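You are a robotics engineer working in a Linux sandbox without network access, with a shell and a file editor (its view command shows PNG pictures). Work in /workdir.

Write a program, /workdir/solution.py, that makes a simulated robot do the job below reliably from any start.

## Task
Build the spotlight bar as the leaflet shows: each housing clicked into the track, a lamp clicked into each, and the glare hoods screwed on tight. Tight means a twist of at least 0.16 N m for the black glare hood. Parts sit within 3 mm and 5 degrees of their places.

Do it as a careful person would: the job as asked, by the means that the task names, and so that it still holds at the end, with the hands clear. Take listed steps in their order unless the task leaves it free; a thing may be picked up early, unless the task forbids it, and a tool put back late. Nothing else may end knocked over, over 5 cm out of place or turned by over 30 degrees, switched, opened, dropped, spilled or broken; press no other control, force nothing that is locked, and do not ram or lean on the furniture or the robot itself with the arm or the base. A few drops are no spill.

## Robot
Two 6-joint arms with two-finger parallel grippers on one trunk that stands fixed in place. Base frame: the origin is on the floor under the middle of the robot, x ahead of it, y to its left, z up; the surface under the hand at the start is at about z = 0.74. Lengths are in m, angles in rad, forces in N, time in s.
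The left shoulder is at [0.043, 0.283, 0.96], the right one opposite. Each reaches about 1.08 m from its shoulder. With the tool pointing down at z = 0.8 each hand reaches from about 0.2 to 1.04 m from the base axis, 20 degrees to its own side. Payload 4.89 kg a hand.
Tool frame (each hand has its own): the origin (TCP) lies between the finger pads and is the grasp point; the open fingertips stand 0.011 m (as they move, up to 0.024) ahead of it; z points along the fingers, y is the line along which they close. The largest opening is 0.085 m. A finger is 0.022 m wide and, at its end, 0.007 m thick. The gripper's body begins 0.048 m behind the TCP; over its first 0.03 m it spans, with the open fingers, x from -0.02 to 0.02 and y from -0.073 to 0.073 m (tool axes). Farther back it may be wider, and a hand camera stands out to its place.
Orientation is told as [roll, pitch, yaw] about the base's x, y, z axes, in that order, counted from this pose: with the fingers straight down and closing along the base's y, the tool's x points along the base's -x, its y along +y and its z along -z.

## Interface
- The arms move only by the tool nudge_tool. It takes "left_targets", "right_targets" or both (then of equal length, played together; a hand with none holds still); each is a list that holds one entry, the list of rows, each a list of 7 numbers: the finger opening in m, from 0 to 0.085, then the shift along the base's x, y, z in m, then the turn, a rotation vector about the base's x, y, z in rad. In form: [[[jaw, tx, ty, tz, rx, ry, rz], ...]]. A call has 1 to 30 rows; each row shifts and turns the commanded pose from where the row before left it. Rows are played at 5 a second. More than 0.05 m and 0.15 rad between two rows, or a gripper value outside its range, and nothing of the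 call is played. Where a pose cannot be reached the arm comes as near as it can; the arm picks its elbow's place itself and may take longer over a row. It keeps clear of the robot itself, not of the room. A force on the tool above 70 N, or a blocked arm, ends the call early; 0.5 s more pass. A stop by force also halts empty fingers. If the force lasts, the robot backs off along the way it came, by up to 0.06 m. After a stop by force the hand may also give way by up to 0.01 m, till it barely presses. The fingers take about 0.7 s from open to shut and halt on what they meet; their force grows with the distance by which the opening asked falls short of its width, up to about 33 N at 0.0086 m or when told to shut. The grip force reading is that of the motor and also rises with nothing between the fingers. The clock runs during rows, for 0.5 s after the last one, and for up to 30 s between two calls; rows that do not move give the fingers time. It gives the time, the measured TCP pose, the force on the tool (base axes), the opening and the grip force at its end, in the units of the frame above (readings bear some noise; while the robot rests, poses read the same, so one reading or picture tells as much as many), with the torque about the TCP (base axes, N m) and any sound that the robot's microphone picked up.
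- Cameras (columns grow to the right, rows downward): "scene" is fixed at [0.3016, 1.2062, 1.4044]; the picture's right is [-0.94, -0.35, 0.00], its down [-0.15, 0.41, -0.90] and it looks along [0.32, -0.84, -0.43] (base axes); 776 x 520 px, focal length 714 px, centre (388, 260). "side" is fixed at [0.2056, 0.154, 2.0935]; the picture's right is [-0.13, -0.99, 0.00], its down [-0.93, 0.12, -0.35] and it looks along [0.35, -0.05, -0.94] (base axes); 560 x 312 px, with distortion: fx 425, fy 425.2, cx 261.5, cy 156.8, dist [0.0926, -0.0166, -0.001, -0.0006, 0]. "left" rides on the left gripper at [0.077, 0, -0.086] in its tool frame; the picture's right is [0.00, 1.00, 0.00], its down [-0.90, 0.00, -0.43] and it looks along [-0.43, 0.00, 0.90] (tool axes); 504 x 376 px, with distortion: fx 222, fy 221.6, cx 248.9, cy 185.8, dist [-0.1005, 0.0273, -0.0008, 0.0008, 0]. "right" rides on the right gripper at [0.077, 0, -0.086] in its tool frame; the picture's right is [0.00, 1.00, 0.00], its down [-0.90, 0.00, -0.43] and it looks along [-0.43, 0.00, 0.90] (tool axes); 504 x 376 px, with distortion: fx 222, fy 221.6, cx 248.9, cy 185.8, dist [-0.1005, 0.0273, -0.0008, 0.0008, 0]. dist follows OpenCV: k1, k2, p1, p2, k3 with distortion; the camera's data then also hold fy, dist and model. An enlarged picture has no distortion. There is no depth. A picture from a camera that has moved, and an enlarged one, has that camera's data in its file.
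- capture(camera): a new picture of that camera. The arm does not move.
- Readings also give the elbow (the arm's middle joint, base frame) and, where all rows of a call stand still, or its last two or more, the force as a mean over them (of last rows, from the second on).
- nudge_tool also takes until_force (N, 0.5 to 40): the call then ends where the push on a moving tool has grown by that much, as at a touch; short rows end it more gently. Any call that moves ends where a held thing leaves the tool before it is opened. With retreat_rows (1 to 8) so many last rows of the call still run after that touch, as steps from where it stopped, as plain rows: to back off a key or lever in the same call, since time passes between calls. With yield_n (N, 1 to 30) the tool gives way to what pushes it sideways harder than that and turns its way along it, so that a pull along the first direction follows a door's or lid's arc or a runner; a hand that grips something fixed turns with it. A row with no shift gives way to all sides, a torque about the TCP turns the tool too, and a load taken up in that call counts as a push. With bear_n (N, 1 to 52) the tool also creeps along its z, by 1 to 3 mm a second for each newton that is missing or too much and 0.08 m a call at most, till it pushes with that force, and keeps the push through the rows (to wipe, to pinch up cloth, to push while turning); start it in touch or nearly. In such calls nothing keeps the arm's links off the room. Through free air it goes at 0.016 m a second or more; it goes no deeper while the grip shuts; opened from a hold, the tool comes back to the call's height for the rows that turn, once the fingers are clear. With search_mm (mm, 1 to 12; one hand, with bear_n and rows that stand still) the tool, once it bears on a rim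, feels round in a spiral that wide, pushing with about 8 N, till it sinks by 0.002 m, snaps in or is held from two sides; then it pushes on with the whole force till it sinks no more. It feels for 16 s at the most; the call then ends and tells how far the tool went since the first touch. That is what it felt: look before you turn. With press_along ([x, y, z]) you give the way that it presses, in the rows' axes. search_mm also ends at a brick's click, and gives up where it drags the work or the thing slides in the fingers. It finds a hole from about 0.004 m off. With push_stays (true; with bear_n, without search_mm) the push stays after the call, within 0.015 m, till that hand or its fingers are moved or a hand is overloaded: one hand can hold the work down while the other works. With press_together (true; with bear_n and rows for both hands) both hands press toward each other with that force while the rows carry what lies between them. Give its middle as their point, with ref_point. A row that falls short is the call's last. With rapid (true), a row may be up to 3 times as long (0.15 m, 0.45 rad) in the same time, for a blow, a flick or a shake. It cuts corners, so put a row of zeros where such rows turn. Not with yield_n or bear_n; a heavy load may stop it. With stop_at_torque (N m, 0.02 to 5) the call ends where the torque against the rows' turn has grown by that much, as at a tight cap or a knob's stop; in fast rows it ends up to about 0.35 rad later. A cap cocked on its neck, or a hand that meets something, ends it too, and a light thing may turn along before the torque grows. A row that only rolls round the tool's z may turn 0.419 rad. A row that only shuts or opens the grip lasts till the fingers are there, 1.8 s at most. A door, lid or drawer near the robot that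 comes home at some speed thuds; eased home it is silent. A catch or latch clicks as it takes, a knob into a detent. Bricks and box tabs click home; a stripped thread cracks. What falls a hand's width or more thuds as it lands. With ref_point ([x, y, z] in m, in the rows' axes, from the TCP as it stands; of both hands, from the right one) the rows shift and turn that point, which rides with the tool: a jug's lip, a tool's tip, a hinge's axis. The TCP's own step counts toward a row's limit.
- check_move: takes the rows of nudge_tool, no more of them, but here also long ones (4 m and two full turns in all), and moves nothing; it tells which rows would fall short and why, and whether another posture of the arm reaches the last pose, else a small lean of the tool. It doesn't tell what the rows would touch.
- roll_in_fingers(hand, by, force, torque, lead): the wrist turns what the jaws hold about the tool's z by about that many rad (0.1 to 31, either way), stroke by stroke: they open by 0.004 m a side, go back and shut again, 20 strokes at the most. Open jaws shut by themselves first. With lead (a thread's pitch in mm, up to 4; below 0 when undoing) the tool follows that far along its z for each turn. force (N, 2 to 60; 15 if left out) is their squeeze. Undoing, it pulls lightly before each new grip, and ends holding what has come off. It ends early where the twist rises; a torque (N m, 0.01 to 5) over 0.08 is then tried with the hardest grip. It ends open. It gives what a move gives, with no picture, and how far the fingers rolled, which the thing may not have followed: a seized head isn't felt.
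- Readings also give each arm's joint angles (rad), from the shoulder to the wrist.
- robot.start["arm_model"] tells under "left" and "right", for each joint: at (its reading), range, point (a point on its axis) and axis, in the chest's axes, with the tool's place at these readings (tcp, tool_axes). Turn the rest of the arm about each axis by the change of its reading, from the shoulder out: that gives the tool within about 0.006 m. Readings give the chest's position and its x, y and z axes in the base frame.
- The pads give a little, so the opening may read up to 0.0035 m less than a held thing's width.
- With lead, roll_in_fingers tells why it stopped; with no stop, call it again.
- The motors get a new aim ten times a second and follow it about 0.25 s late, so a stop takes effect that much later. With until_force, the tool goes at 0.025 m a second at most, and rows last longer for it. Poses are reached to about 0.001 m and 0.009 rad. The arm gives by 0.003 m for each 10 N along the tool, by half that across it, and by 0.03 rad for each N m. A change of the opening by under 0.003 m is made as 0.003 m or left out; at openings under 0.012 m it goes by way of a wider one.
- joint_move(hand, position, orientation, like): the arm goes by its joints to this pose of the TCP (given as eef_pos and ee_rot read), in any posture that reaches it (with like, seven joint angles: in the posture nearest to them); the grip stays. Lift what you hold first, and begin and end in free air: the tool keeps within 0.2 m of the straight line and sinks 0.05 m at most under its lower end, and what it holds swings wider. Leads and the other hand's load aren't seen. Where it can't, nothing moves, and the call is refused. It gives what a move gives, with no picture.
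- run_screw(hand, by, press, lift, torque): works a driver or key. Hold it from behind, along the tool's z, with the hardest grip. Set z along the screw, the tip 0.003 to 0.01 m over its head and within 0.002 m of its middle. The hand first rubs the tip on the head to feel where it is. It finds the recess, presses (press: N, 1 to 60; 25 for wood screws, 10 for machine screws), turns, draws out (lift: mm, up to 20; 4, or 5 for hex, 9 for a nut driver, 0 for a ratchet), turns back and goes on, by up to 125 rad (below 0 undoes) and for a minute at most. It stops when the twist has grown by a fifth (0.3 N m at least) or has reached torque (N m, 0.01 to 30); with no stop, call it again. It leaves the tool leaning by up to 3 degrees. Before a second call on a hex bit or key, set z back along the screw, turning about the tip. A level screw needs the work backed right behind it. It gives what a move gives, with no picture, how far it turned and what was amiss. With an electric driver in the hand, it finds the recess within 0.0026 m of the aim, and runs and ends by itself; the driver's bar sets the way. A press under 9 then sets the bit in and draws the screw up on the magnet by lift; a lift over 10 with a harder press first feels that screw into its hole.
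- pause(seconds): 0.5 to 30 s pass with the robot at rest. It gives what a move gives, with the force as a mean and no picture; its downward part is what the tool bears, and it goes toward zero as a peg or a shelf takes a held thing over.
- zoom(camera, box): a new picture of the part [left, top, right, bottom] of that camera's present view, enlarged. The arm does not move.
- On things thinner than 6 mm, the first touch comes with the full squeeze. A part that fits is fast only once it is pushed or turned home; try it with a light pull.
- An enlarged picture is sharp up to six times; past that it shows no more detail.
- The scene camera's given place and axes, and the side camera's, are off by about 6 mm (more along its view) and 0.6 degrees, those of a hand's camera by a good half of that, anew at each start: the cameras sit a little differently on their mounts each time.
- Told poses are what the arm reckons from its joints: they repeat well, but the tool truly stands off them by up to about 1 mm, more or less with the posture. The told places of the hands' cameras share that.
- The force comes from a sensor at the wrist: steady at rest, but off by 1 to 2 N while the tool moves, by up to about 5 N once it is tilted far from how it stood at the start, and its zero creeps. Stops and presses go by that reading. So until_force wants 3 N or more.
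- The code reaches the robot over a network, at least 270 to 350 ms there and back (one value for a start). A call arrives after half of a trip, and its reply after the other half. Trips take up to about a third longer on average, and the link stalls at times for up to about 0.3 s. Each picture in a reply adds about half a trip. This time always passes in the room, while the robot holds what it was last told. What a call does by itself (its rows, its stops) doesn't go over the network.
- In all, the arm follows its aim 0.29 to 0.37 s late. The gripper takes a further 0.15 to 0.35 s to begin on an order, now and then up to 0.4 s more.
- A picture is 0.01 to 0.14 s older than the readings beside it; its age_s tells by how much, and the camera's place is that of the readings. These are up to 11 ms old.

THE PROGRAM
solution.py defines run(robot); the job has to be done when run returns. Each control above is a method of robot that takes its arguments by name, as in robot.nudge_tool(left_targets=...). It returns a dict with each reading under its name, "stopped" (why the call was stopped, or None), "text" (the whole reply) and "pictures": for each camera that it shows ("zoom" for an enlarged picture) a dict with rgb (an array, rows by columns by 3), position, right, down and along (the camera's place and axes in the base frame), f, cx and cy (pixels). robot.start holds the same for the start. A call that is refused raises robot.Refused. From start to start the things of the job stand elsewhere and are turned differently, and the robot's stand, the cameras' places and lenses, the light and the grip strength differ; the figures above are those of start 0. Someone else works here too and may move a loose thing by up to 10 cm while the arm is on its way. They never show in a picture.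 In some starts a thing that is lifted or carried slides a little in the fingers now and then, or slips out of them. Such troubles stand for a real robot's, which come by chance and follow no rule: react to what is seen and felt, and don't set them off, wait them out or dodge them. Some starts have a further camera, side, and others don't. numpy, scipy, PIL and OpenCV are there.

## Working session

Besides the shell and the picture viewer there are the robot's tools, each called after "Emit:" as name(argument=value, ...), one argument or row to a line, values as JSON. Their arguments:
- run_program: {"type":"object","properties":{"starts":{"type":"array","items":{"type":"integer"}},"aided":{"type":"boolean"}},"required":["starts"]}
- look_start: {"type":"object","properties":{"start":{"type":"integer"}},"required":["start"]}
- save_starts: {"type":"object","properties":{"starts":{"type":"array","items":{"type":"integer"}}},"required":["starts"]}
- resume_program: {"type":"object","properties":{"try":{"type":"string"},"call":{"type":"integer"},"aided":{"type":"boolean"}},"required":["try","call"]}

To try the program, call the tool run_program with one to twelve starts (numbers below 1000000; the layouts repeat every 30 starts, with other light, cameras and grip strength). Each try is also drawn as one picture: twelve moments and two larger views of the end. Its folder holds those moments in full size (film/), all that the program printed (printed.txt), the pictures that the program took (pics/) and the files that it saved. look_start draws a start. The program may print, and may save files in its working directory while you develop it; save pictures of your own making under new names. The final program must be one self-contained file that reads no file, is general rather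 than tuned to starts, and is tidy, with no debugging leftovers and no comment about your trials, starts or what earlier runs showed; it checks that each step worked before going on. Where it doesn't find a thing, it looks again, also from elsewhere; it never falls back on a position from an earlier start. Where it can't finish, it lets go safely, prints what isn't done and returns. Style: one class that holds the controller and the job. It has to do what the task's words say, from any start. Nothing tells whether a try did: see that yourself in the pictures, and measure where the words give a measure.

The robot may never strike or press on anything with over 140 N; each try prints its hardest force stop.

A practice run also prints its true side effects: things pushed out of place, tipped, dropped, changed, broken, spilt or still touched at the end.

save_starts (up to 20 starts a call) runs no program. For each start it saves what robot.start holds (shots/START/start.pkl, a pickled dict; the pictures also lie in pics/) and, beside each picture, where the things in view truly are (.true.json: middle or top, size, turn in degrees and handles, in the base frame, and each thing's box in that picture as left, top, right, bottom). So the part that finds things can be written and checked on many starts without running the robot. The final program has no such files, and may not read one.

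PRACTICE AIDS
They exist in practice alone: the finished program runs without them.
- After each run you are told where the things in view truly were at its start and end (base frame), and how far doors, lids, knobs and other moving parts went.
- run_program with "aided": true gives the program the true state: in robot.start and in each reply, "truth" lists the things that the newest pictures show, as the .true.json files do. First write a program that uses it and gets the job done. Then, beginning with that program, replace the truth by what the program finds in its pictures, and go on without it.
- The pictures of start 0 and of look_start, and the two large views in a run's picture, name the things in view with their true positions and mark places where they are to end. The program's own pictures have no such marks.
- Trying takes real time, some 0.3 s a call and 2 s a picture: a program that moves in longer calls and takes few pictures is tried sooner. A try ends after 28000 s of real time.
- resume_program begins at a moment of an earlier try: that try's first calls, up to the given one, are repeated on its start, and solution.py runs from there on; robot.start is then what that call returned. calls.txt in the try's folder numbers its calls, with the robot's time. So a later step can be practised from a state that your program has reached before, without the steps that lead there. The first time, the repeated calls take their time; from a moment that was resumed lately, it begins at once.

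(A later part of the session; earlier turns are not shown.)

View /workdir/tmp/m.jpg

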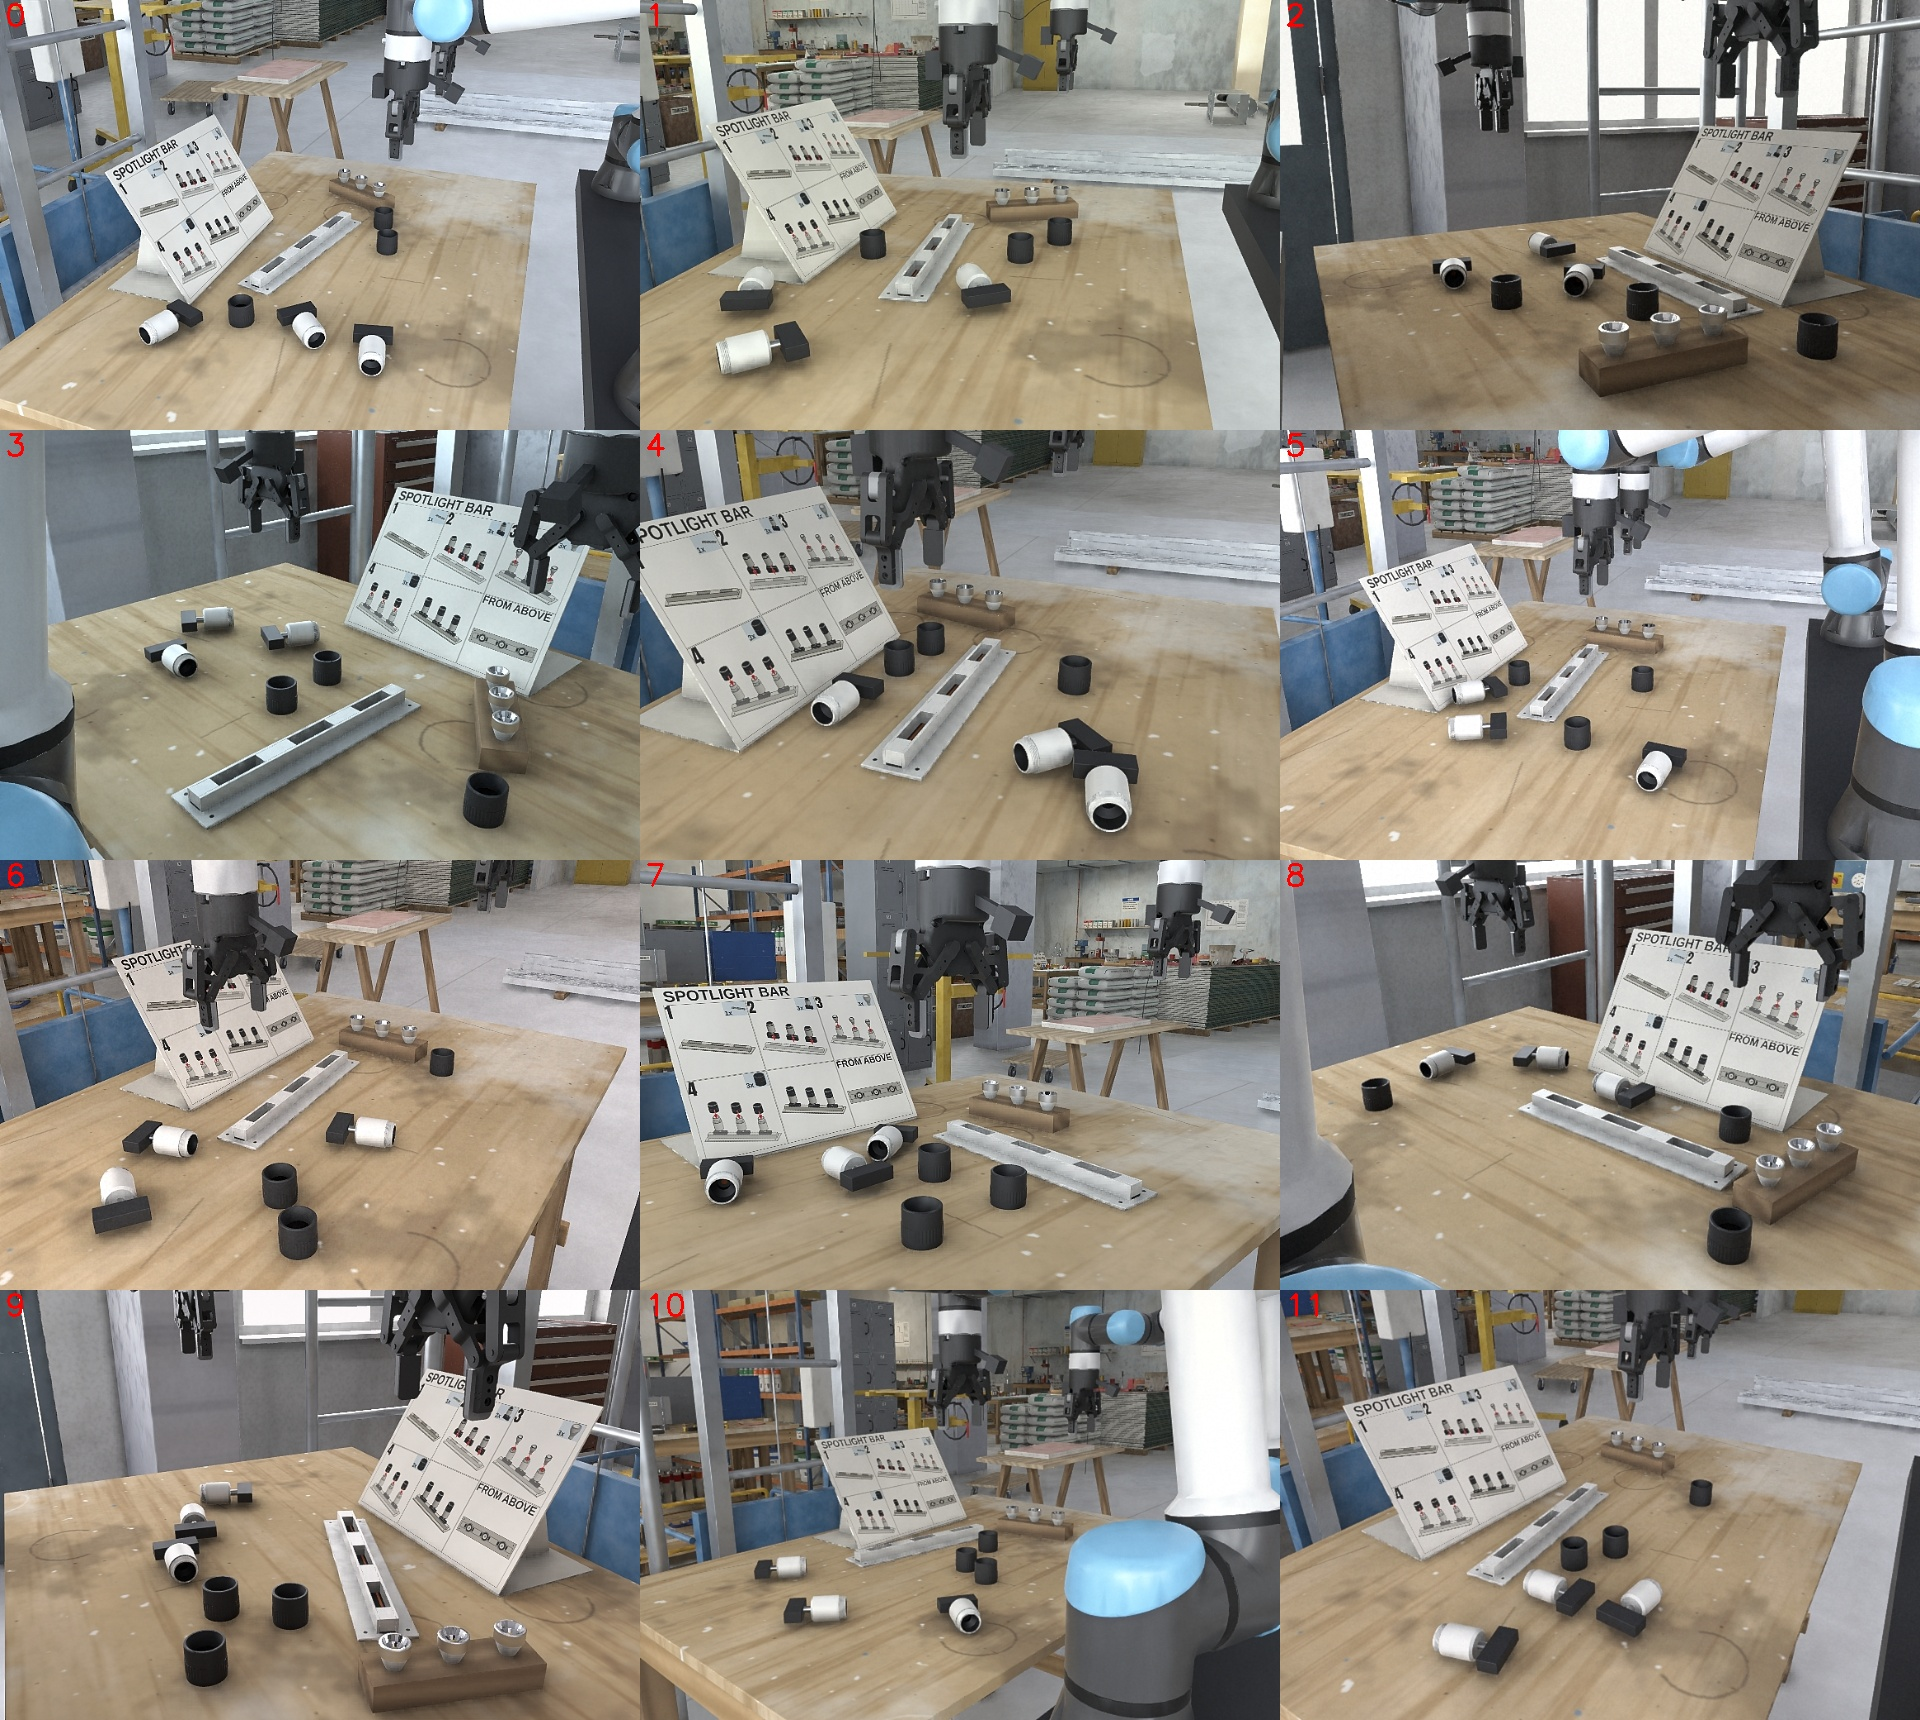

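```bash
cd /workdir; cat > tmp/layouts.py <<'E'
import pickle,numpy as np,cv2,json,glob
def things(s):
    th={}
    for f in glob.glob(f'/workdir/shots/{s}/pics/*.true.json'):
        for t in json.load(open(f))['things']:
            th[(t['name'],tuple(t['centre']))]=t
    return [th[k] for k in sorted(th)]
if __name__=='__main__':
    ims=[]
    S=330
    for s in range(30):
        im=np.full((270,380,3),255,np.uint8)
        P=lambda p:(int(190-p[1]*S),int(270-(p[0]-0.3)*S))
        for t in things(s):
            c=np.array(t['centre'][:2]); a=np.radians(t['yaw']); u=np.array([np.cos(a),np.sin(a)]); v=np.array([-u[1],u[0]])
            def rect(c,sx,sy,col): cv2.fillPoly(im,[np.array([P(c+i*u*sx/2+j*v*sy/2) for i,j in((1,1),(1,-1),(-1,-1),(-1,1))])],col)
            n=t['name']
            if 'housing' in n:
                rect(c-v*0.018,0.045,0.068,(150,150,255)); rect(c+v*0.039,0.07,0.026,(0,0,0))
            elif 'hood' in n: cv2.circle(im,P(c),int(.0245*S),(0,0,0),-1)
            elif 'lamp' in n and 'block' not in n: pass
            else: rect(c,t['size'][0],t['size'][1],(180,180,180) if 'track' in n else (50,100,160) if 'block' in n else (200,255,200))
        cv2.putText(im,str(s),(5,25),0,0.8,(255,0,0),2); cv2.rectangle(im,(0,0),(379,269),(0,0,0))
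        for x in (0.4,0.6,0.8,1.0): cv2.circle(im,P((x,0)),2,(0,0,255),-1)
        ims.append(im)
    cv2.imwrite('/workdir/tmp/m.png',np.vstack([np.hstack(ims[i:i+5]) for i in range(0,30,5)]))
E
python3 tmp/layouts.py; grep leaflet tmp/ov.txt; grep track tmp/ov.txt; grep -c housing tmp/ov.txt; grep -c hood tmp/ov.txt; grep housing tmp/ov.txt | awk '{print $(NF-2)}' | sort | uniq -c;  grep hood tmp/ov.txt | awk '{print $(NF-2)}' | sort | uniq -c
cat > solution.py <<'E'
import numpy as np
def run(robot):
    print(robot.start['text'])
    r=robot.zoom(camera='scene',box=[0,130,340,400])
    print(r['text'])
    r=robot.zoom(camera='scene',box=[0,140,170,270])
    r=robot.zoom(camera='scene',box=[170,140,340,270])
    r=robot.zoom(camera='scene',box=[0,240,170,370])
    r=robot.zoom(camera='scene',box=[170,240,340,370])
    r=robot.zoom(camera='scene',box=[30,320,160,420])
    r=robot.zoom(camera='scene',box=[200,300,330,410])
    r=robot.zoom(camera='scene',box=[390,240,520,330])
    r=robot.zoom(camera='scene',box=[290,330,490,490])
    r=robot.zoom(camera='scene',box=[450,310,640,440])
    print({k:(v if k!='pictures' else {a:{c:d for c,d in b.items() if c!='rgb'} for a,b in v.items()}) for k,v in r.items()})
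E
```

```text
    leaflet [0.964, -0.09, 0.873] [0.42, 0.193, 0.265] -91.0 0 [0.74, 1.005]
    leaflet [0.963, -0.077, 0.873] [0.42, 0.193, 0.265] -90.0 0 [0.74, 1.005]
    leaflet [0.924, -0.053, 0.873] [0.42, 0.193, 0.265] -90.0 0 [0.74, 1.005]
    leaflet [1.006, -0.042, 0.873] [0.42, 0.193, 0.265] -90.0 0 [0.74, 1.005]
    leaflet [0.959, -0.025, 0.873] [0.42, 0.193, 0.265] -90.0 0 [0.74, 1.005]
    leaflet [0.936, 0.082, 0.873] [0.42, 0.193, 0.265] -94.0 0 [0.74, 1.005]
    white lighting track [0.756, 0.08, 0.753] [0.4, 0.08, 0.026] 79.0 0 [0.74, 0.766]
    white lighting track [0.72, -0.079, 0.753] [0.4, 0.08, 0.026] -85.0 0 [0.74, 0.766]
    white lighting track [0.771, 0.019, 0.753] [0.4, 0.08, 0.026] -89.0 0 [0.74, 0.766]
    white lighting track [0.518, -0.156, 0.753] [0.4, 0.08, 0.026] 180.0 0 [0.74, 0.766]
    white lighting track [0.68, -0.099, 0.753] [0.4, 0.08, 0.026] -88.0 0 [0.74, 0.766]
    white lighting track [0.673, -0.051, 0.753] [0.4, 0.08, 0.026] -88.0 0 [0.74, 0.766]
    white lighting track [0.751, 0.015, 0.753] [0.4, 0.08, 0.026] -84.0 0 [0.74, 0.766]
    white lighting track [0.657, -0.144, 0.753] [0.4, 0.08, 0.026] -2.0 0 [0.74, 0.766]
    white lighting track [0.659, -0.069, 0.753] [0.4, 0.08, 0.026] -89.0 0 [0.74, 0.766]
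    white lighting track [0.729, -0.052, 0.753] [0.4, 0.08, 0.026] -111.0 0 [0.74, 0.766]
    white lighting track [0.86, -0.102, 0.753] [0.4, 0.08, 0.026] -99.0 0 [0.74, 0.766]
    white lighting track [0.774, 0.119, 0.753] [0.4, 0.08, 0.026] 94.0 0 [0.74, 0.766]
    white lighting track [0.76, -0.05, 0.753] [0.4, 0.08, 0.026] -89.0 0 [0.74, 0.766]
    white lighting track [0.743, 0.12, 0.753] [0.4, 0.08, 0.026] -92.0 0 [0.74, 0.766]
    white lighting track [0.826, 0.091, 0.753] [0.4, 0.08, 0.026] -94.0 0 [0.74, 0.766]
    white lighting track [0.528, 0.154, 0.753] [0.4, 0.08, 0.026] 178.0 0 [0.74, 0.766]
    white lighting track [0.718, 0.048, 0.753] [0.4, 0.08, 0.026] 89.0 0 [0.74, 0.766]
    white lighting track [0.529, -0.154, 0.753] [0.4, 0.08, 0.026] -1.0 0 [0.74, 0.766]
    white lighting track [0.731, 0.028, 0.753] [0.4, 0.08, 0.026] -92.0 0 [0.74, 0.766]
    white lighting track [0.681, -0.052, 0.753] [0.4, 0.08, 0.026] -89.0 0 [0.74, 0.766]
    white lighting track [0.666, -0.109, 0.753] [0.4, 0.08, 0.026] -91.0 0 [0.74, 0.766]
    white lighting track [0.722, 0.106, 0.753] [0.4, 0.08, 0.026] -97.0 0 [0.74, 0.766]
    white lighting track [0.705, -0.17, 0.753] [0.4, 0.08, 0.026] 66.0 0 [0.74, 0.766]
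    white lighting track [0.77, 0.075, 0.753] [0.4, 0.08, 0.026] -90.0 0 [0.74, 0.766]
    white lighting track [0.683, -0.092, 0.753] [0.4, 0.08, 0.026] -179.0 0 [0.74, 0.766]
    white lighting track [0.747, -0.034, 0.753] [0.4, 0.08, 0.026] -89.0 0 [0.74, 0.766]
    white lighting track [0.762, 0.038, 0.753] [0.4, 0.08, 0.026] -88.0 0 [0.74, 0.766]
    white lighting track [0.672, 0.014, 0.753] [0.4, 0.08, 0.026] -87.0 0 [0.74, 0.766]
    white lighting track [0.646, 0.091, 0.753] [0.4, 0.08, 0.026] -85.0 0 [0.74, 0.766]
    white lighting track [0.672, -0.051, 0.753] [0.4, 0.08, 0.026] -88.0 0 [0.74, 0.766]
90
90
     90 90
     90 0
```

View /workdir/tmp/m.png

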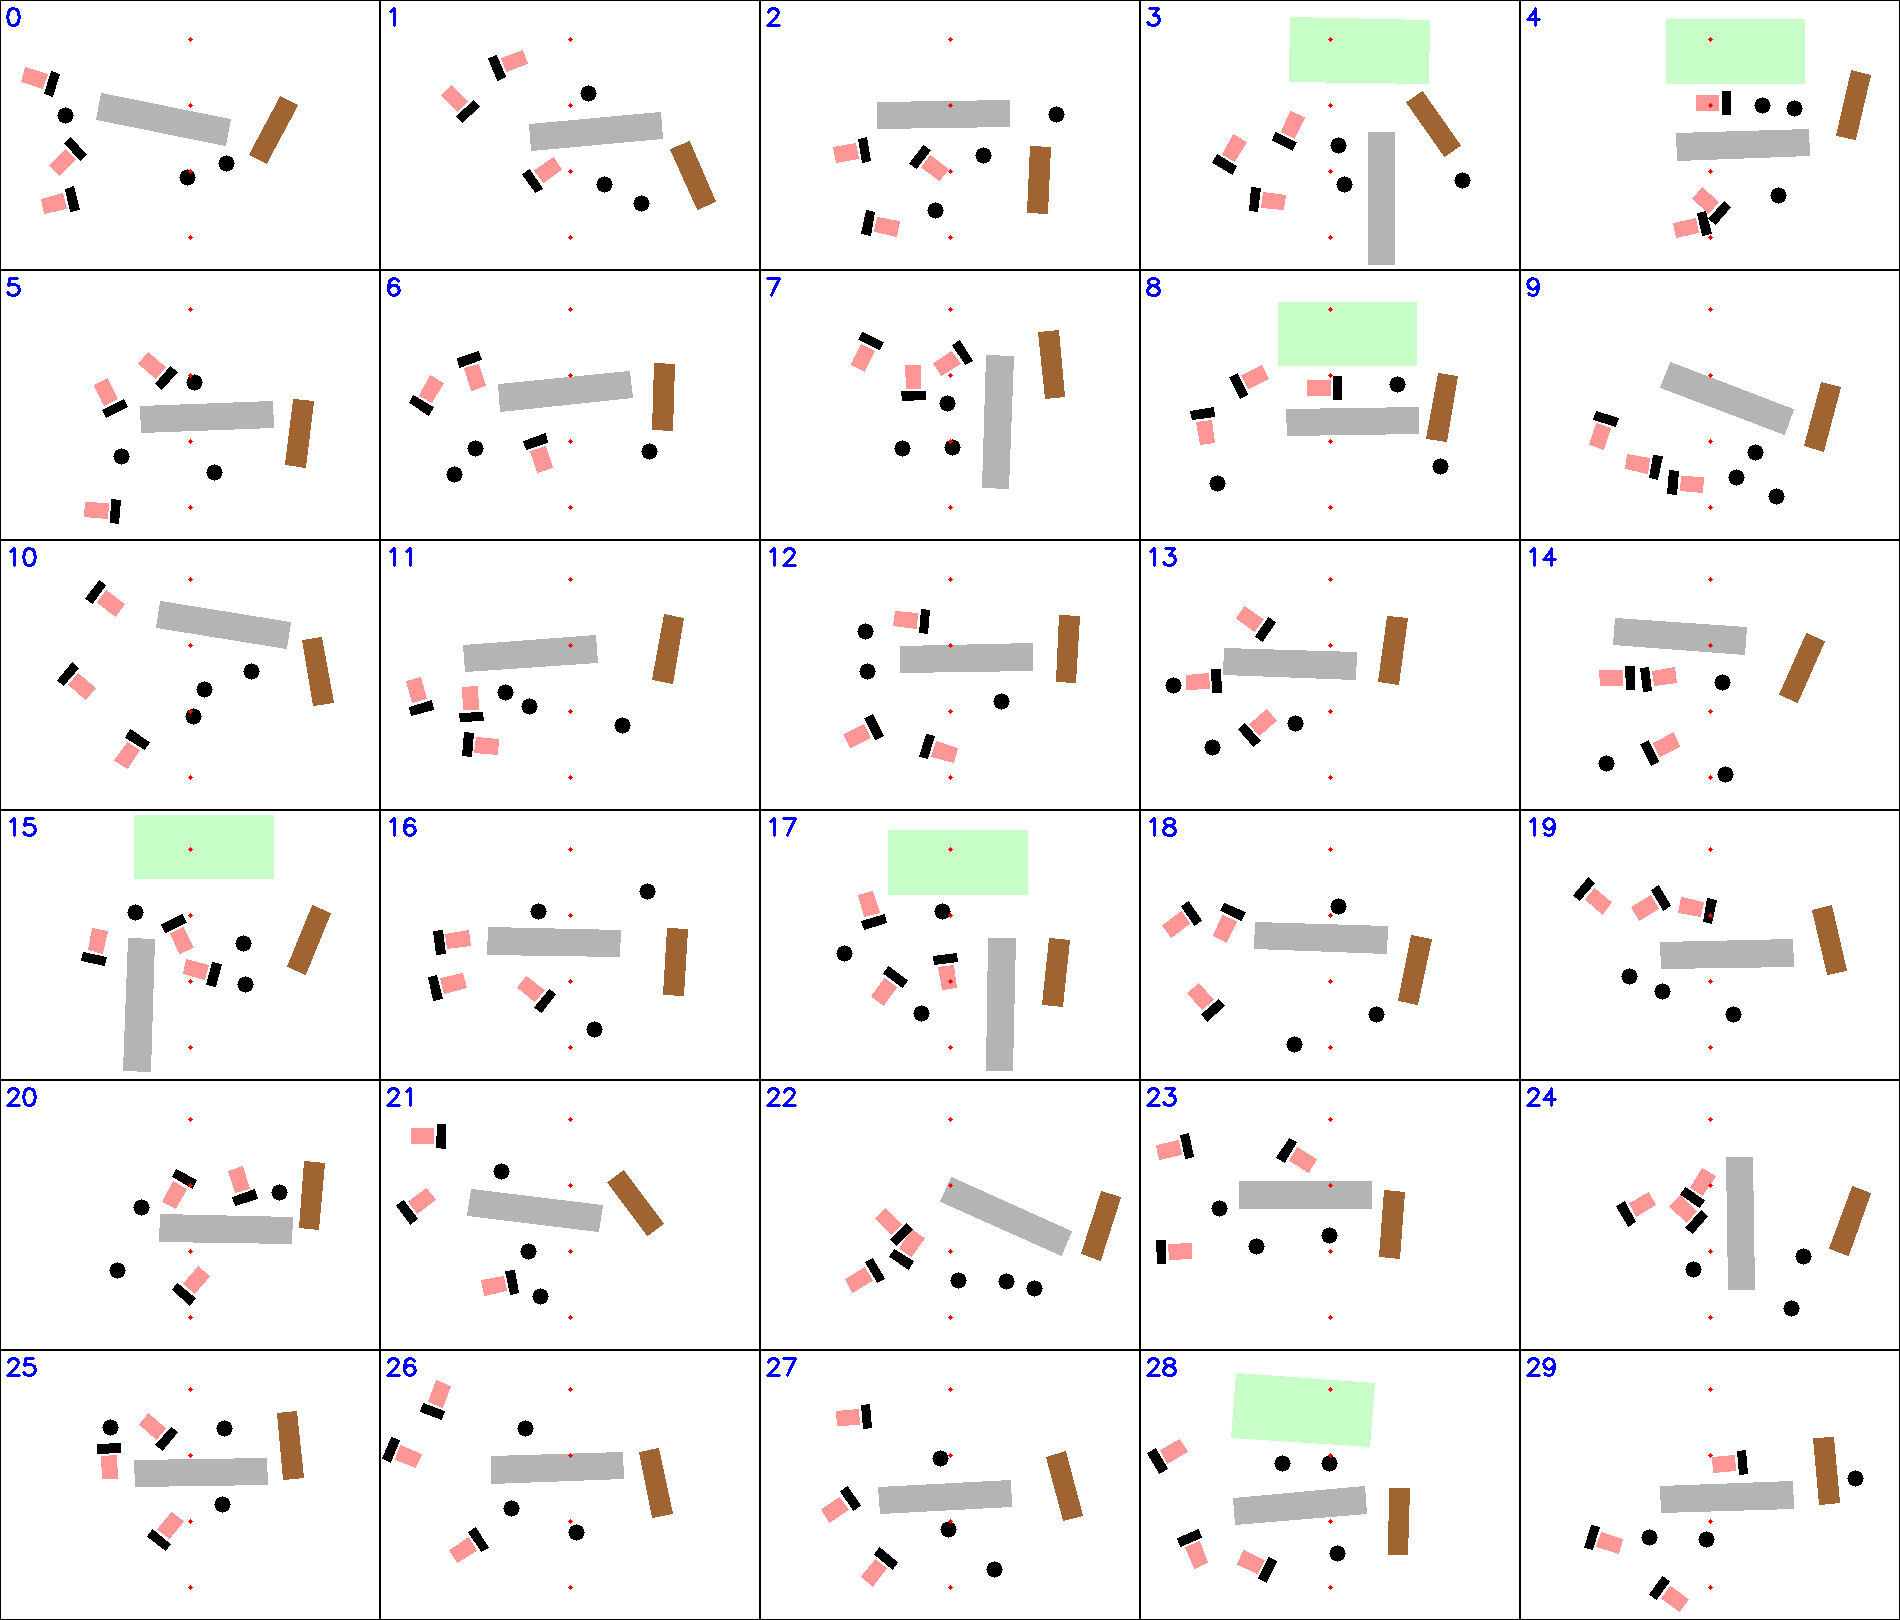

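Emit:
run_program(
  starts=[7],
  aided=true,
)

```text
start 7: the program ran to its end; ended at 5 s after 10 calls; force stops 0; side effects: none; picture: runs/003_start7/film.png
truly, at the start (base frame, m): white lighting track middle [0.657, -0.144, 0.753], turned -2.0 degrees; white spot housing middle [0.845, -0.005, 0.762], turned -146.0 degrees; white spot housing middle [0.776, 0.111, 0.762], turned 91.0 degrees; white spot housing middle [0.868, 0.256, 0.762], turned -116.0 degrees; reflector lamp middle [0.763, -0.316, 0.782], turned -84.0 degrees; reflector lamp middle [0.831, -0.308, 0.782], turned -84.0 degrees; reflector lamp middle [0.898, -0.301, 0.782], turned -84.0 degrees; black glare hood middle [0.577, 0.145, 0.762], turned 74.0 degrees; black glare hood middle [0.581, -0.007, 0.762], turned 11.0 degrees; black glare hood middle [0.715, 0.008, 0.762], turned -130.0 degrees; wooden lamp block middle [0.831, -0.308, 0.757], turned -84.0 degrees
truly, at the end (base frame, m): white lighting track middle [0.657, -0.144, 0.753], turned -2.0 degrees; white spot housing middle [0.845, -0.005, 0.762], turned -146.0 degrees; white spot housing middle [0.776, 0.111, 0.762], turned 91.0 degrees; white spot housing middle [0.868, 0.256, 0.762], turned -116.0 degrees; reflector lamp middle [0.763, -0.316, 0.782], turned -84.0 degrees; reflector lamp middle [0.831, -0.308, 0.782], turned -84.0 degrees; reflector lamp middle [0.898, -0.301, 0.782], turned -84.0 degrees; black glare hood middle [0.577, 0.145, 0.762], turned 74.0 degrees; black glare hood middle [0.581, -0.007, 0.762], turned 11.0 degrees; black glare hood middle [0.715, 0.008, 0.762], turned -130.0 degrees; wooden lamp block middle [0.831, -0.308, 0.757], turned -84.0 degrees
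0.388, 1.377]
right_eef_pos: [0.6139, -0.472, 1.0315]
right_ee_rot: [0.002, -0.002, -0.002]
right_contact_force: [0.0, 0.0, 0.0]
right_torque: [0.0, 0.0, 0.0]
right_width: 0.0851
right_finger_force: 0.1
right_joint angles: [-0.339, 0.147, 0.0, 1.7, 1.85, 1.569, -0.337]
right_elbow: [0.121, -0.4341, 1.3799]
chest position: [-0.0001, 0.0002, 0.96]
chest axes: [[1.0, 0.0004, 0.0], [-0.0004, 1.0, 0.0], [0.0, 0.0, 1.0]]
1.93 times; it has an f, cx and cy of its own
{'stopped': None, 'text': '4.00 times; it has an f, cx and cy of its own', '4.00 times; it has an f, cx and cy of its own': '', 'truth': [{'name': 'white lighting track', 'centre': [0.657, -0.144, 0.753], 'size': [0.4, 0.08, 0.026], 'yaw': -2.0, 'tilt': 0, 'foot_top_z': [0.74, 0.766]}, {'name': 'white spot housing', 'centre': [0.845, -0.005, 0.762], 'size': [0.07, 0.045, 0.104], 'yaw': -146.0, 'tilt': 90, 'foot_top_z': [0.74, 0.785]}, {'name': 'white spot housing', 'centre': [0.776, 0.111, 0.762], 'size': [0.07, 0.045, 0.104], 'yaw': 91.0, 'tilt': 90, 'foot_top_z': [0.74, 0.785]}, {'name': 'white spot housing', 'centre': [0.868, 0.256, 0.762], 'size': [0.07, 0.045, 0.104], 'yaw': -116.0, 'tilt': 90, 'foot_top_z': [0.74, 0.785]}, {'name': 'reflector lamp', 'centre': [0.763, -0.316, 0.782], 'size': [0.035, 0.035, 0.046], 'yaw': -84.0, 'tilt': 0, 'foot_top_z': [0.759, 0.806]}, {'name': 'reflector lamp', 'centre': [0.831, -0.308, 0.782], 'size': [0.035, 0.035, 0.046], 'yaw': -84.0, 'tilt': 0, 'foot_top_z': [0.759, 0.806]}, {'name': 'reflector lamp', 'centre': [0.898, -0.301, 0.782], 'size': [0.035, 0.035, 0.046], 'yaw': -84.0, 'tilt': 0, 'foot_top_z': [0.759, 0.806]}, {'name': 'black glare hood', 'centre': [0.577, 0.145, 0.762], 'size': [0.049, 0.049, 0.045], 'yaw': 74.0, 'tilt': 0, 'foot_top_z': [0.74, 0.785]}, {'name':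 'black glare hood', 'centre': [0.581, -0.007, 0.762], 'size': [0.049, 0.049, 0.045], 'yaw': 11.0, 'tilt': 0, 'foot_top_z': [0.74, 0.785]}, {'name': 'black glare hood', 'centre': [0.715, 0.008, 0.762], 'size': [0.049, 0.049, 0.045], 'yaw': -130.0, 'tilt': 0, 'foot_top_z': [0.74, 0.785]}, {'name': 'wooden lamp block', 'centre': [0.831, -0.308, 0.757], 'size': [0.06, 0.2, 0.034], 'yaw': -84.0, 'tilt': 0, 'foot_top_z': [0.74, 0.774]}], 'pictures': {'zoom': {'position': array([0.0876, 0.5444, 1.0704]), 'right': array([-0.6744, -0.7384,  0.    ]), 'down': array([-0.1604,  0.1465, -0.9761]), 'along': array([ 0.7208, -0.6583, -0.2172]), 'f': 2857.4, 'cx': -240.0, 'cy': -200.0, 'age_s': 0.094}}}
```

```bash
cd /workdir; ls -R runs/003_start7; cat runs/003_start7/calls.txt; python3 -c "
import cv2,glob,numpy as np
fs=sorted(glob.glob('runs/003_start7/pics/*zoom*.png'))
ims=[cv2.imread(f) for f in fs]
for f,i in zip(fs,ims): print(f,i.shape)
def pad(i): 
    o=np.zeros((540,780,3),np.uint8); o[:i.shape[0],:i.shape[1]]=i[:540,:780]; return o
ims=[pad(i) for i in ims]
cv2.imwrite('tmp/a.png',np.vstack([np.hstack(ims[1:3]),np.hstack(ims[3:5])]))
cv2.imwrite('tmp/b.png',np.vstack([np.hstack(ims[5:7]),np.hstack(ims[7:9])]))
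"
```

```text
runs/003_start7:
calls.txt
film
film.png
pics
printed.txt
solution.py

runs/003_start7/film:
00_0s.png
01_0s.png
02_0s.png
03_0s.png
04_0s.png
05_0s.png
06_5s.png
07_5s.png
08_5s.png
09_5s.png
10_5s.png
11_5s.png

runs/003_start7/pics:
000_left.json
000_left.png
000_right.json
000_right.png
000_scene.json
000_scene.png
000_side.json
000_side.png
001_zoom.json
001_zoom.png
002_zoom.json
002_zoom.png
003_zoom.json
003_zoom.png
004_zoom.json
004_zoom.png
005_zoom.json
005_zoom.png
006_zoom.json
006_zoom.png
007_zoom.json
007_zoom.png
008_zoom.json
008_zoom.png
009_zoom.json
009_zoom.png
010_zoom.json
010_zoom.png
1 0.2 s zoom
2 0.8 s zoom
3 1.3 s zoom
4 1.8 s zoom
5 2.4 s zoom
6 2.9 s zoom
7 3.4 s zoom
8 3.9 s zoom
9 4.4 s zoom
10 5.0 s zoom
runs/003_start7/pics/001_zoom.png (520, 776, 3)
runs/003_start7/pics/002_zoom.png (520, 776, 3)
runs/003_start7/pics/003_zoom.png (520, 776, 3)
runs/003_start7/pics/004_zoom.png (520, 776, 3)
runs/003_start7/pics/005_zoom.png (520, 776, 3)
runs/003_start7/pics/006_zoom.png (520, 776, 3)
runs/003_start7/pics/007_zoom.png (520, 776, 3)
runs/003_start7/pics/008_zoom.png (520, 776, 3)
runs/003_start7/pics/009_zoom.png (520, 776, 3)
runs/003_start7/pics/010_zoom.png (520, 776, 3)
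```

View /workdir/tmp/a.png

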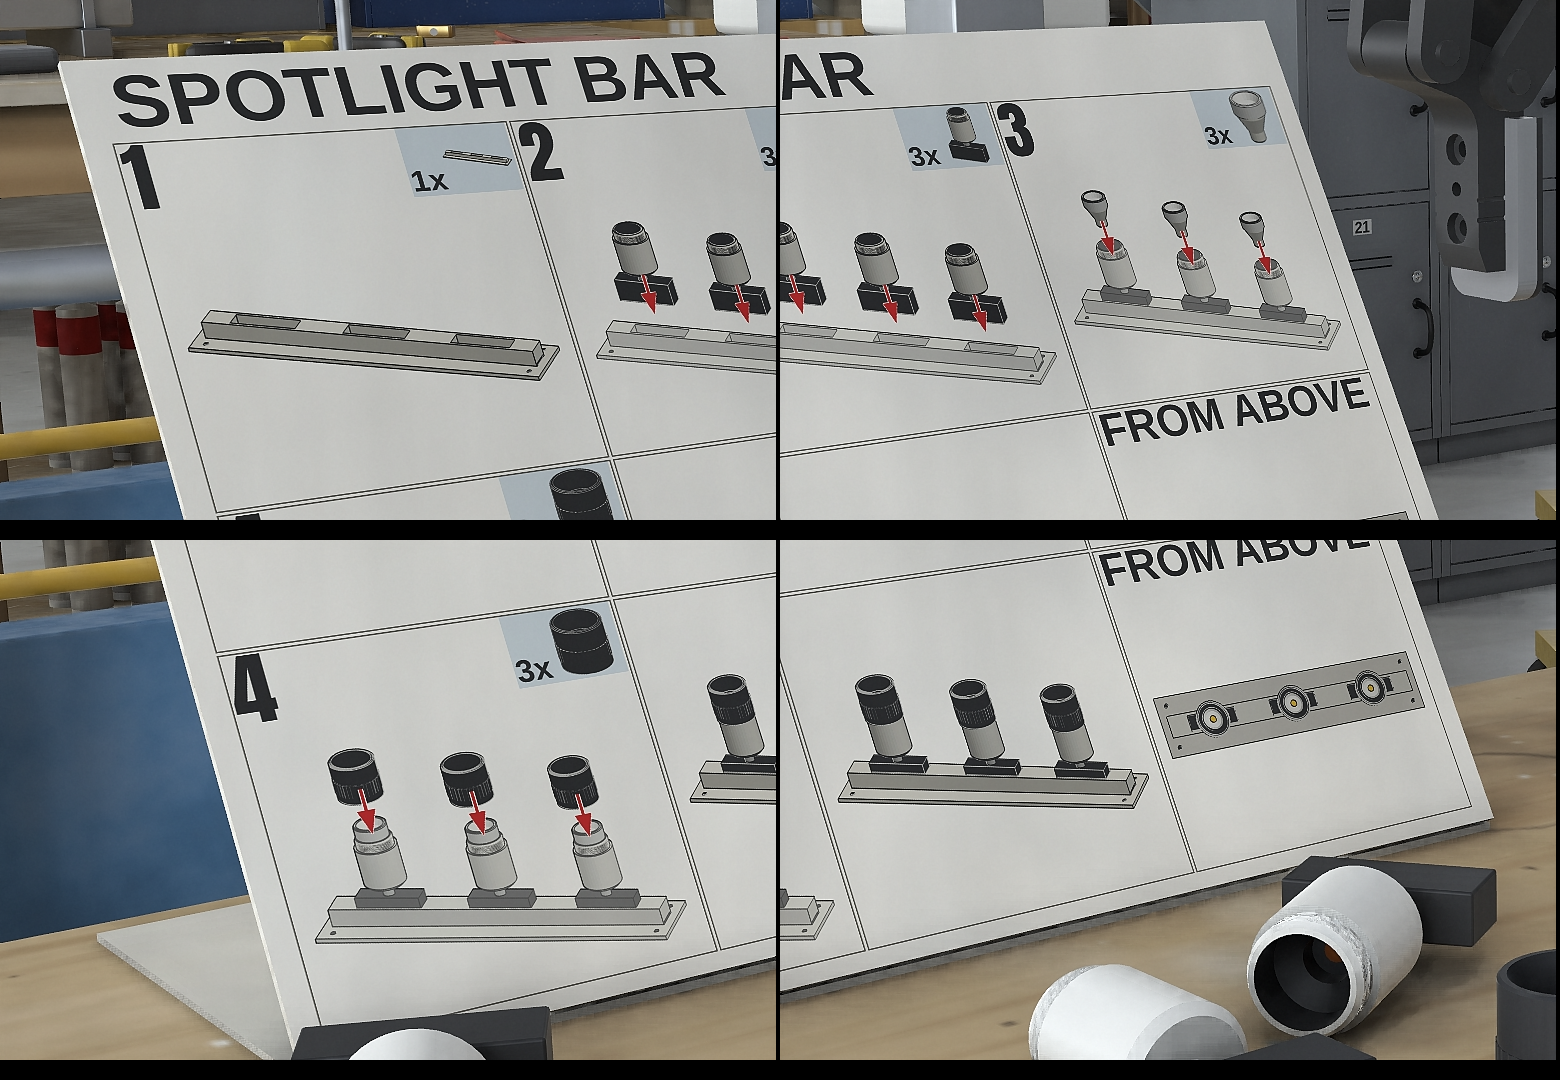

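View /workdir/tmp/b.png

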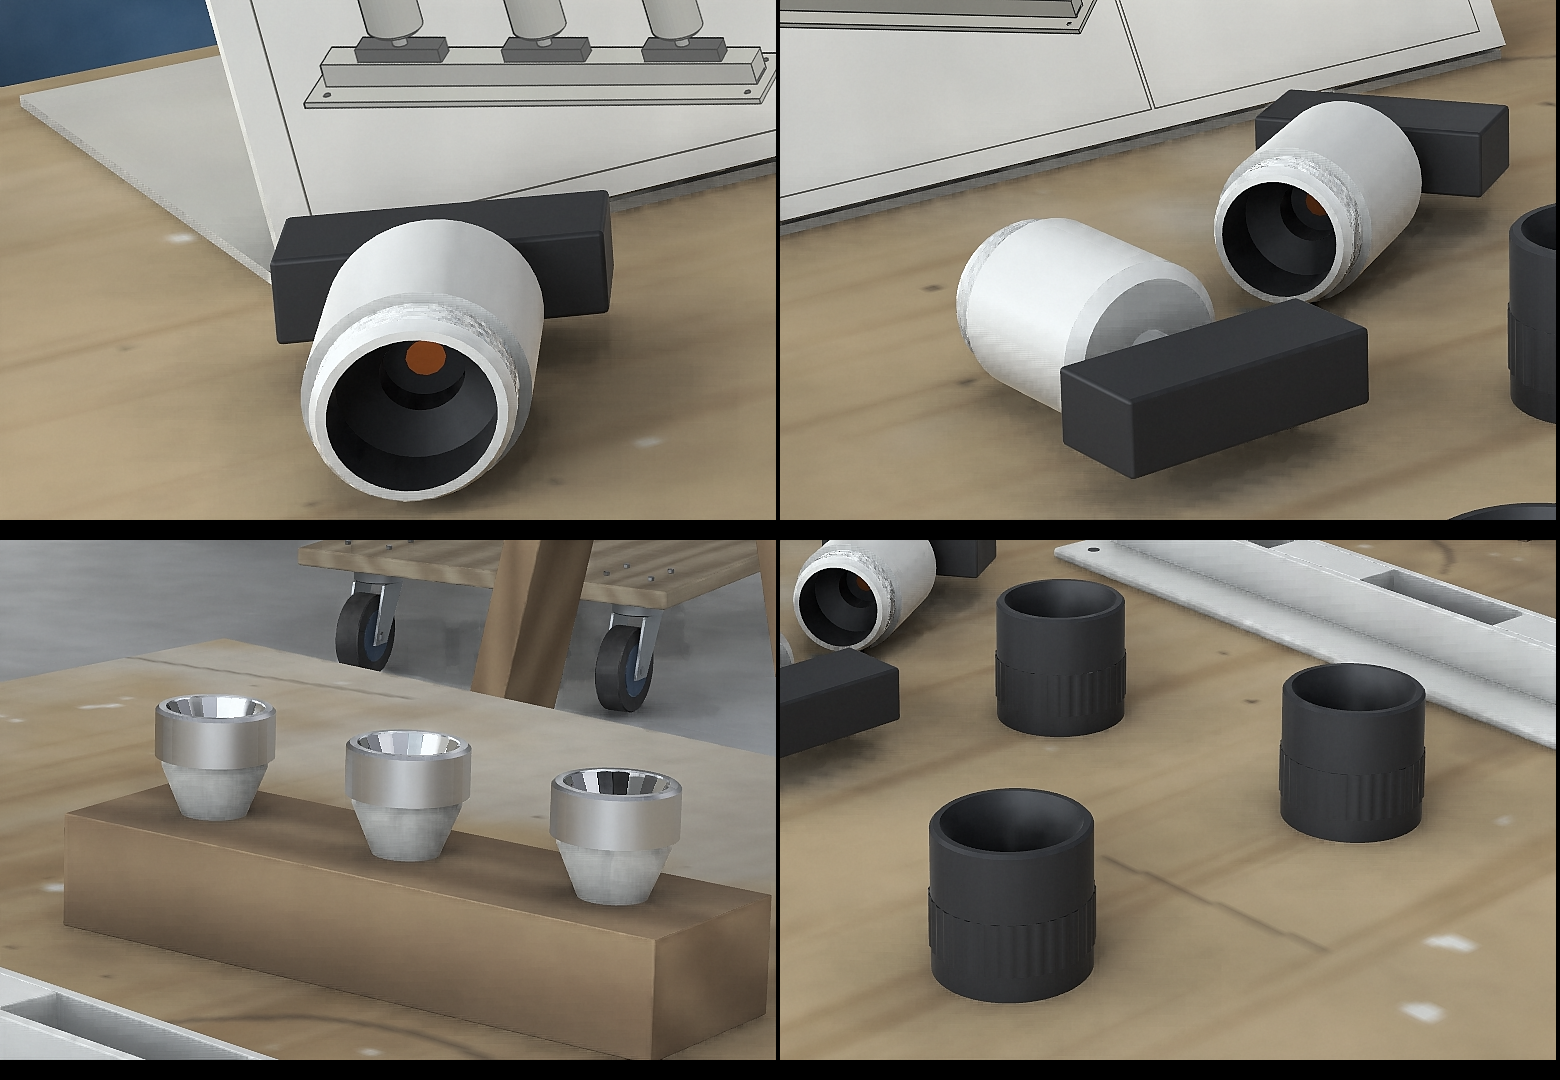

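```bash
cd /workdir; cat > lib0.py <<'E'
import numpy as np, pickle
from scipy.spatial.transform import Rotation as Rot
R0=np.diag([-1.,1,-1])
def rotm(rpy): return Rot.from_euler('xyz',rpy).as_matrix()@R0
def rpy(R): return Rot.from_matrix(R@R0.T).as_euler('xyz')
def rz(a): return Rot.from_rotvec([0,0,a]).as_matrix()
def rv(v): return Rot.from_rotvec(v).as_matrix()
CAM=np.array([0.077,0,-0.086])
class B:
    def __init__(s,robot):
        s.r=robot; s.st=dict(robot.start); s.jaw={h:min(0.085,s.st[h+'_width']) for h in('left','right')}; s.log=[]
    def upd(s,o):
        s.st.update(o); return o
    def pose(s,h): return np.array(s.st[h+'_eef_pos']),rotm(s.st[h+'_ee_rot'])
    def nudge(s,h,rows,**k):
        return s.upd(s.r.nudge_tool(**{h+'_targets':[[[float(x) for x in r] for r in rows]]},**k))
    def move(s,h,p,R=None,jaw=None,step=0.04,astep=0.12,**k):
        p0,Ra=s.pose(h)
        if R is None: R=Ra
        if jaw is not None: s.jaw[h]=jaw
        d=np.array(p)-p0; w=Rot.from_matrix(R@Ra.T).as_rotvec()
        n=max(1,int(np.ceil(max(np.linalg.norm(d)/step,np.linalg.norm(w)/astep))))
        rows=[[s.jaw[h],*(d/n),*(w/n)]]*n
        while rows:
            o=s.nudge(h,rows[:30],**k); rows=rows[30:]
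            if o['stopped']: break
        return o
    def show(s,h,tag=''):
        t=s.st
        print(tag,t['clock'],t[h+'_eef_pos'],t[h+'_ee_rot'],'F',t[h+'_contact_force'],'T',t[h+'_torque'],'w',t[h+'_width'],t[h+'_finger_force'],t['stopped'],[l for l in t['text'].split('\n') if not l.startswith(('left_','right_','clock','chest'))])
    def pic(s,h,box=None,tag=''):
        o=s.r.capture(camera=h) if box is None else s.r.zoom(camera=h,box=[float(b) for b in box])
        p=list(o['pictures'].values())[0]
        s.log.append(dict(tag=tag,cam=h,pic=p,pose=s.pose(h) if h in('left','right') else None,truth=o.get('truth'),w=s.st.get(h+'_width')))
        return p
    def save(s): pickle.dump(s.log,open('log.pkl','wb'))
E
cat > solution.py <<'E'
import sys; sys.path.insert(0,'/workdir')
from lib0 import *
def run(robot):
    b=B(robot)
    h='left'
    def look(c,d,yaw,tilt=0.4446,tag='',zs=(1,2.5)):
        R=rz(yaw)@rv([0,tilt,0])@R0
        al=R@np.array([-0.43,0,0.903])
        p=np.array(c)-al*d-R@CAM
        o=b.move(h,p,R); b.show(h,tag); print(p,rpy(R),list(o['pictures']))
        for z in zs:
            b.pic(h,[249-252/z,186-188/z,249+252/z,186+188/z] if z>1 else None,tag)
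    look([0.756,0.08,0.766],0.22,np.radians(-11),0.3,'track',(1,2,5))
    look([0.756,0.08,0.766],0.22,np.radians(-11),-0.3,'track',(1,5))
    look([0.756,0.08,0.766],0.22,np.radians(79),0.3,'track',(1,5))
    look([0.505,0.395,0.762],0.2,np.radians(14),0.4446,'housing',(1,3))
    look([0.505,0.395,0.762],0.2,np.radians(-76),0.4446,'housing',(1,3))
    look([0.58,0.009,0.762],0.2,0,0.4446,'hood',(1,5))
    b.move(h,[0.5,0.3,1.0],R0)
    h='right'
    look([0.665,-0.221,0.8],0.2,0,0.4446,'lamp',(1,5))
    look([0.665,-0.221,0.8],0.2,0,0.0,'lamp',(1,5))
    b.save()
E
```

```text
(no output)
```

Emit:
run_program(
  starts=[0],
  aided=true,
)

```text
start 0: the program ran to its end; ended at 36 s after 26 calls; force stops 0; side effects: none; picture: runs/004_start0/film.png
truly, at the start (base frame, m): white lighting track middle [0.756, 0.08, 0.753], turned 79.0 degrees; white spot housing middle [0.505, 0.395, 0.762], turned -166.0 degrees; white spot housing middle [0.876, 0.455, 0.762], turned 162.0 degrees; white spot housing middle [0.639, 0.374, 0.762], turned -135.0 degrees; reflector lamp middle [0.665, -0.221, 0.782], turned -118.0 degrees; reflector lamp middle [0.724, -0.253, 0.782], turned -118.0 degrees; reflector lamp middle [0.784, -0.286, 0.782], turned -118.0 degrees; black glare hood middle [0.767, 0.377, 0.762], turned -146.0 degrees; black glare hood middle [0.58, 0.009, 0.762], turned 132.0 degrees; black glare hood middle [0.622, -0.111, 0.762], turned 90.0 degrees; wooden lamp block middle [0.724, -0.253, 0.757], turned -118.0 degrees
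truly, at the end (base frame, m): white lighting track middle [0.756, 0.08, 0.753], turned 79.0 degrees; white spot housing middle [0.505, 0.395, 0.762], turned -166.0 degrees; white spot housing middle [0.876, 0.455, 0.762], turned 162.0 degrees; white spot housing middle [0.639, 0.374, 0.762], turned -135.0 degrees; reflector lamp middle [0.665, -0.221, 0.782], turned -118.0 degrees; reflector lamp middle [0.724, -0.253, 0.782], turned -118.0 degrees; reflector lamp middle [0.784, -0.286, 0.782], turned -118.0 degrees; black glare hood middle [0.767, 0.377, 0.762], turned -146.0 degrees; black glare hood middle [0.58, 0.009, 0.762], turned 132.0 degrees; black glare hood middle [0.622, -0.111, 0.762], turned 90.0 degrees; wooden lamp block middle [0.724, -0.253, 0.757], turned -118.0 degrees
track 2.9 [0.7729, 0.0761, 0.8781] [0.002, 0.302, -0.192] F [-0.2, 0.5, -0.7] T [-0.02, -0.02, -0.03] w 0.0853 0.0 None ["left joints allow a turn about the tool's z of: [3.142, -2.967]"]
[0.77217661 0.07685559 0.87882936] [ 0.          0.3        -0.19198622] []
track 6.7 [0.7065, 0.0894, 0.8693] [-0.007, -0.305, -0.192] F [1.3, -0.1, 0.4] T [0.0, 0.22, 0.04] w 0.0853 0.1 None ["left joints allow a turn about the tool's z of: [3.142, -2.967]"]
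[0.70681338 0.08956091 0.86842705] [ 0.         -0.3        -0.19198622] []
track 11.7 [0.7594, 0.097, 0.8793] [0.003, 0.302, 1.382] F [-0.1, 0.5, 0.0] T [-0.07, -0.02, 0.03] w 0.0853 0.1 None ["left joints allow a turn about the tool's z of: [4.538, -1.396]"]
[0.75914441 0.09617661 0.87882936] [1.11022302e-16 3.00000000e-01 1.37881011e+00] []
housing 15.8 [0.536, 0.4024, 0.851] [-0.005, 0.445, 0.241] F [-0.1, 0.2, -0.7] T [0.01, -0.01, 0.01] w 0.0853 0.1 None ["left joints allow a turn about the tool's z of: [2.967, -2.967]"]
[0.53659488 0.40287749 0.85127412] [1.38777878e-17 4.44600000e-01 2.44346095e-01] []
housing 20.6 [0.513, 0.3634, 0.851] [0.003, 0.45, -1.326] F [1.0, -1.2, -0.7] T [0.22, 0.13, 0.01] w 0.0853 0.1 None ["left joints allow a turn about the tool's z of: [1.745, -4.189]"]
[0.51287749 0.36340512 0.85127412] [ 0.          0.4446     -1.32645023] []
hood 25.3 [0.6122, 0.009, 0.8512] [0.007, 0.442, 0.0] F [0.0, 0.5, -0.7] T [-0.01, 0.03, 0.0] w 0.0853 0.1 None ["left joints allow a turn about the tool's z of: [3.316, -2.618]"]
[0.61256211 0.009      0.85127412] [0.     0.4446 0.    ] []
lamp 31.6 [0.6972, -0.2212, 0.8893] [-0.004, 0.443, -0.005] F [-1.1, 1.1, 0.0] T [-0.13, -0.15, 0.07] w 0.0853 0.1 None ["right joints allow a turn about the tool's z of: [2.967, -3.142]"]
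[ 0.69756211 -0.221       0.88927412] [0.     0.4446 0.    ] []
lamp 34.5 [0.656, -0.2207, 0.8949] [0.005, 0.0, 0.003] F [0.4, 0.1, 0.6] T [-0.02, 0.05, -0.01] w 0.0853 0.1 None ["right joints allow a turn about the tool's z of: [2.967, -3.142]"]
[ 0.656  -0.221   0.8946] [0. 0. 0.] []
```

```bash
cd /workdir; ls runs/004_start0; cat > tmp/mont.py <<'E'
import sys,pickle,cv2,numpy as np
def mont(ims,cols,out,scale=1):
    ims=[cv2.resize(i,None,fx=scale,fy=scale,interpolation=cv2.INTER_CUBIC if scale>1 else cv2.INTER_AREA) if scale!=1 else i for i in ims]
    H=max(i.shape[0] for i in ims); W=max(i.shape[1] for i in ims)
    rows=(len(ims)+cols-1)//cols
    o=np.zeros((rows*H,cols*W,3),np.uint8)
    for k,i in enumerate(ims):
        o[k//cols*H:k//cols*H+i.shape[0],k%cols*W:k%cols*W+i.shape[1]]=i
    cv2.imwrite(out,o[...,::-1])
if __name__=='__main__':
    L=pickle.load(open(sys.argv[1],'rb'))
    idx=range(len(L)) if len(sys.argv)<5 else [int(a) for a in sys.argv[4].split(',')]
    ims=[]
    for k in idx:
        i=L[k]['pic']['rgb'].copy(); cv2.putText(i,f"{k} {L[k]['tag']}",(4,16),0,0.5,(255,0,0),1); ims.append(i)
    mont(ims,int(sys.argv[2]),'/workdir/tmp/m.png',float(sys.argv[3]))
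E
python3 tmp/mont.py runs/004_start0/log.pkl 4 0.95
```

```text
calls.txt
film
film.png
log.pkl
pics
printed.txt
solution.py
```

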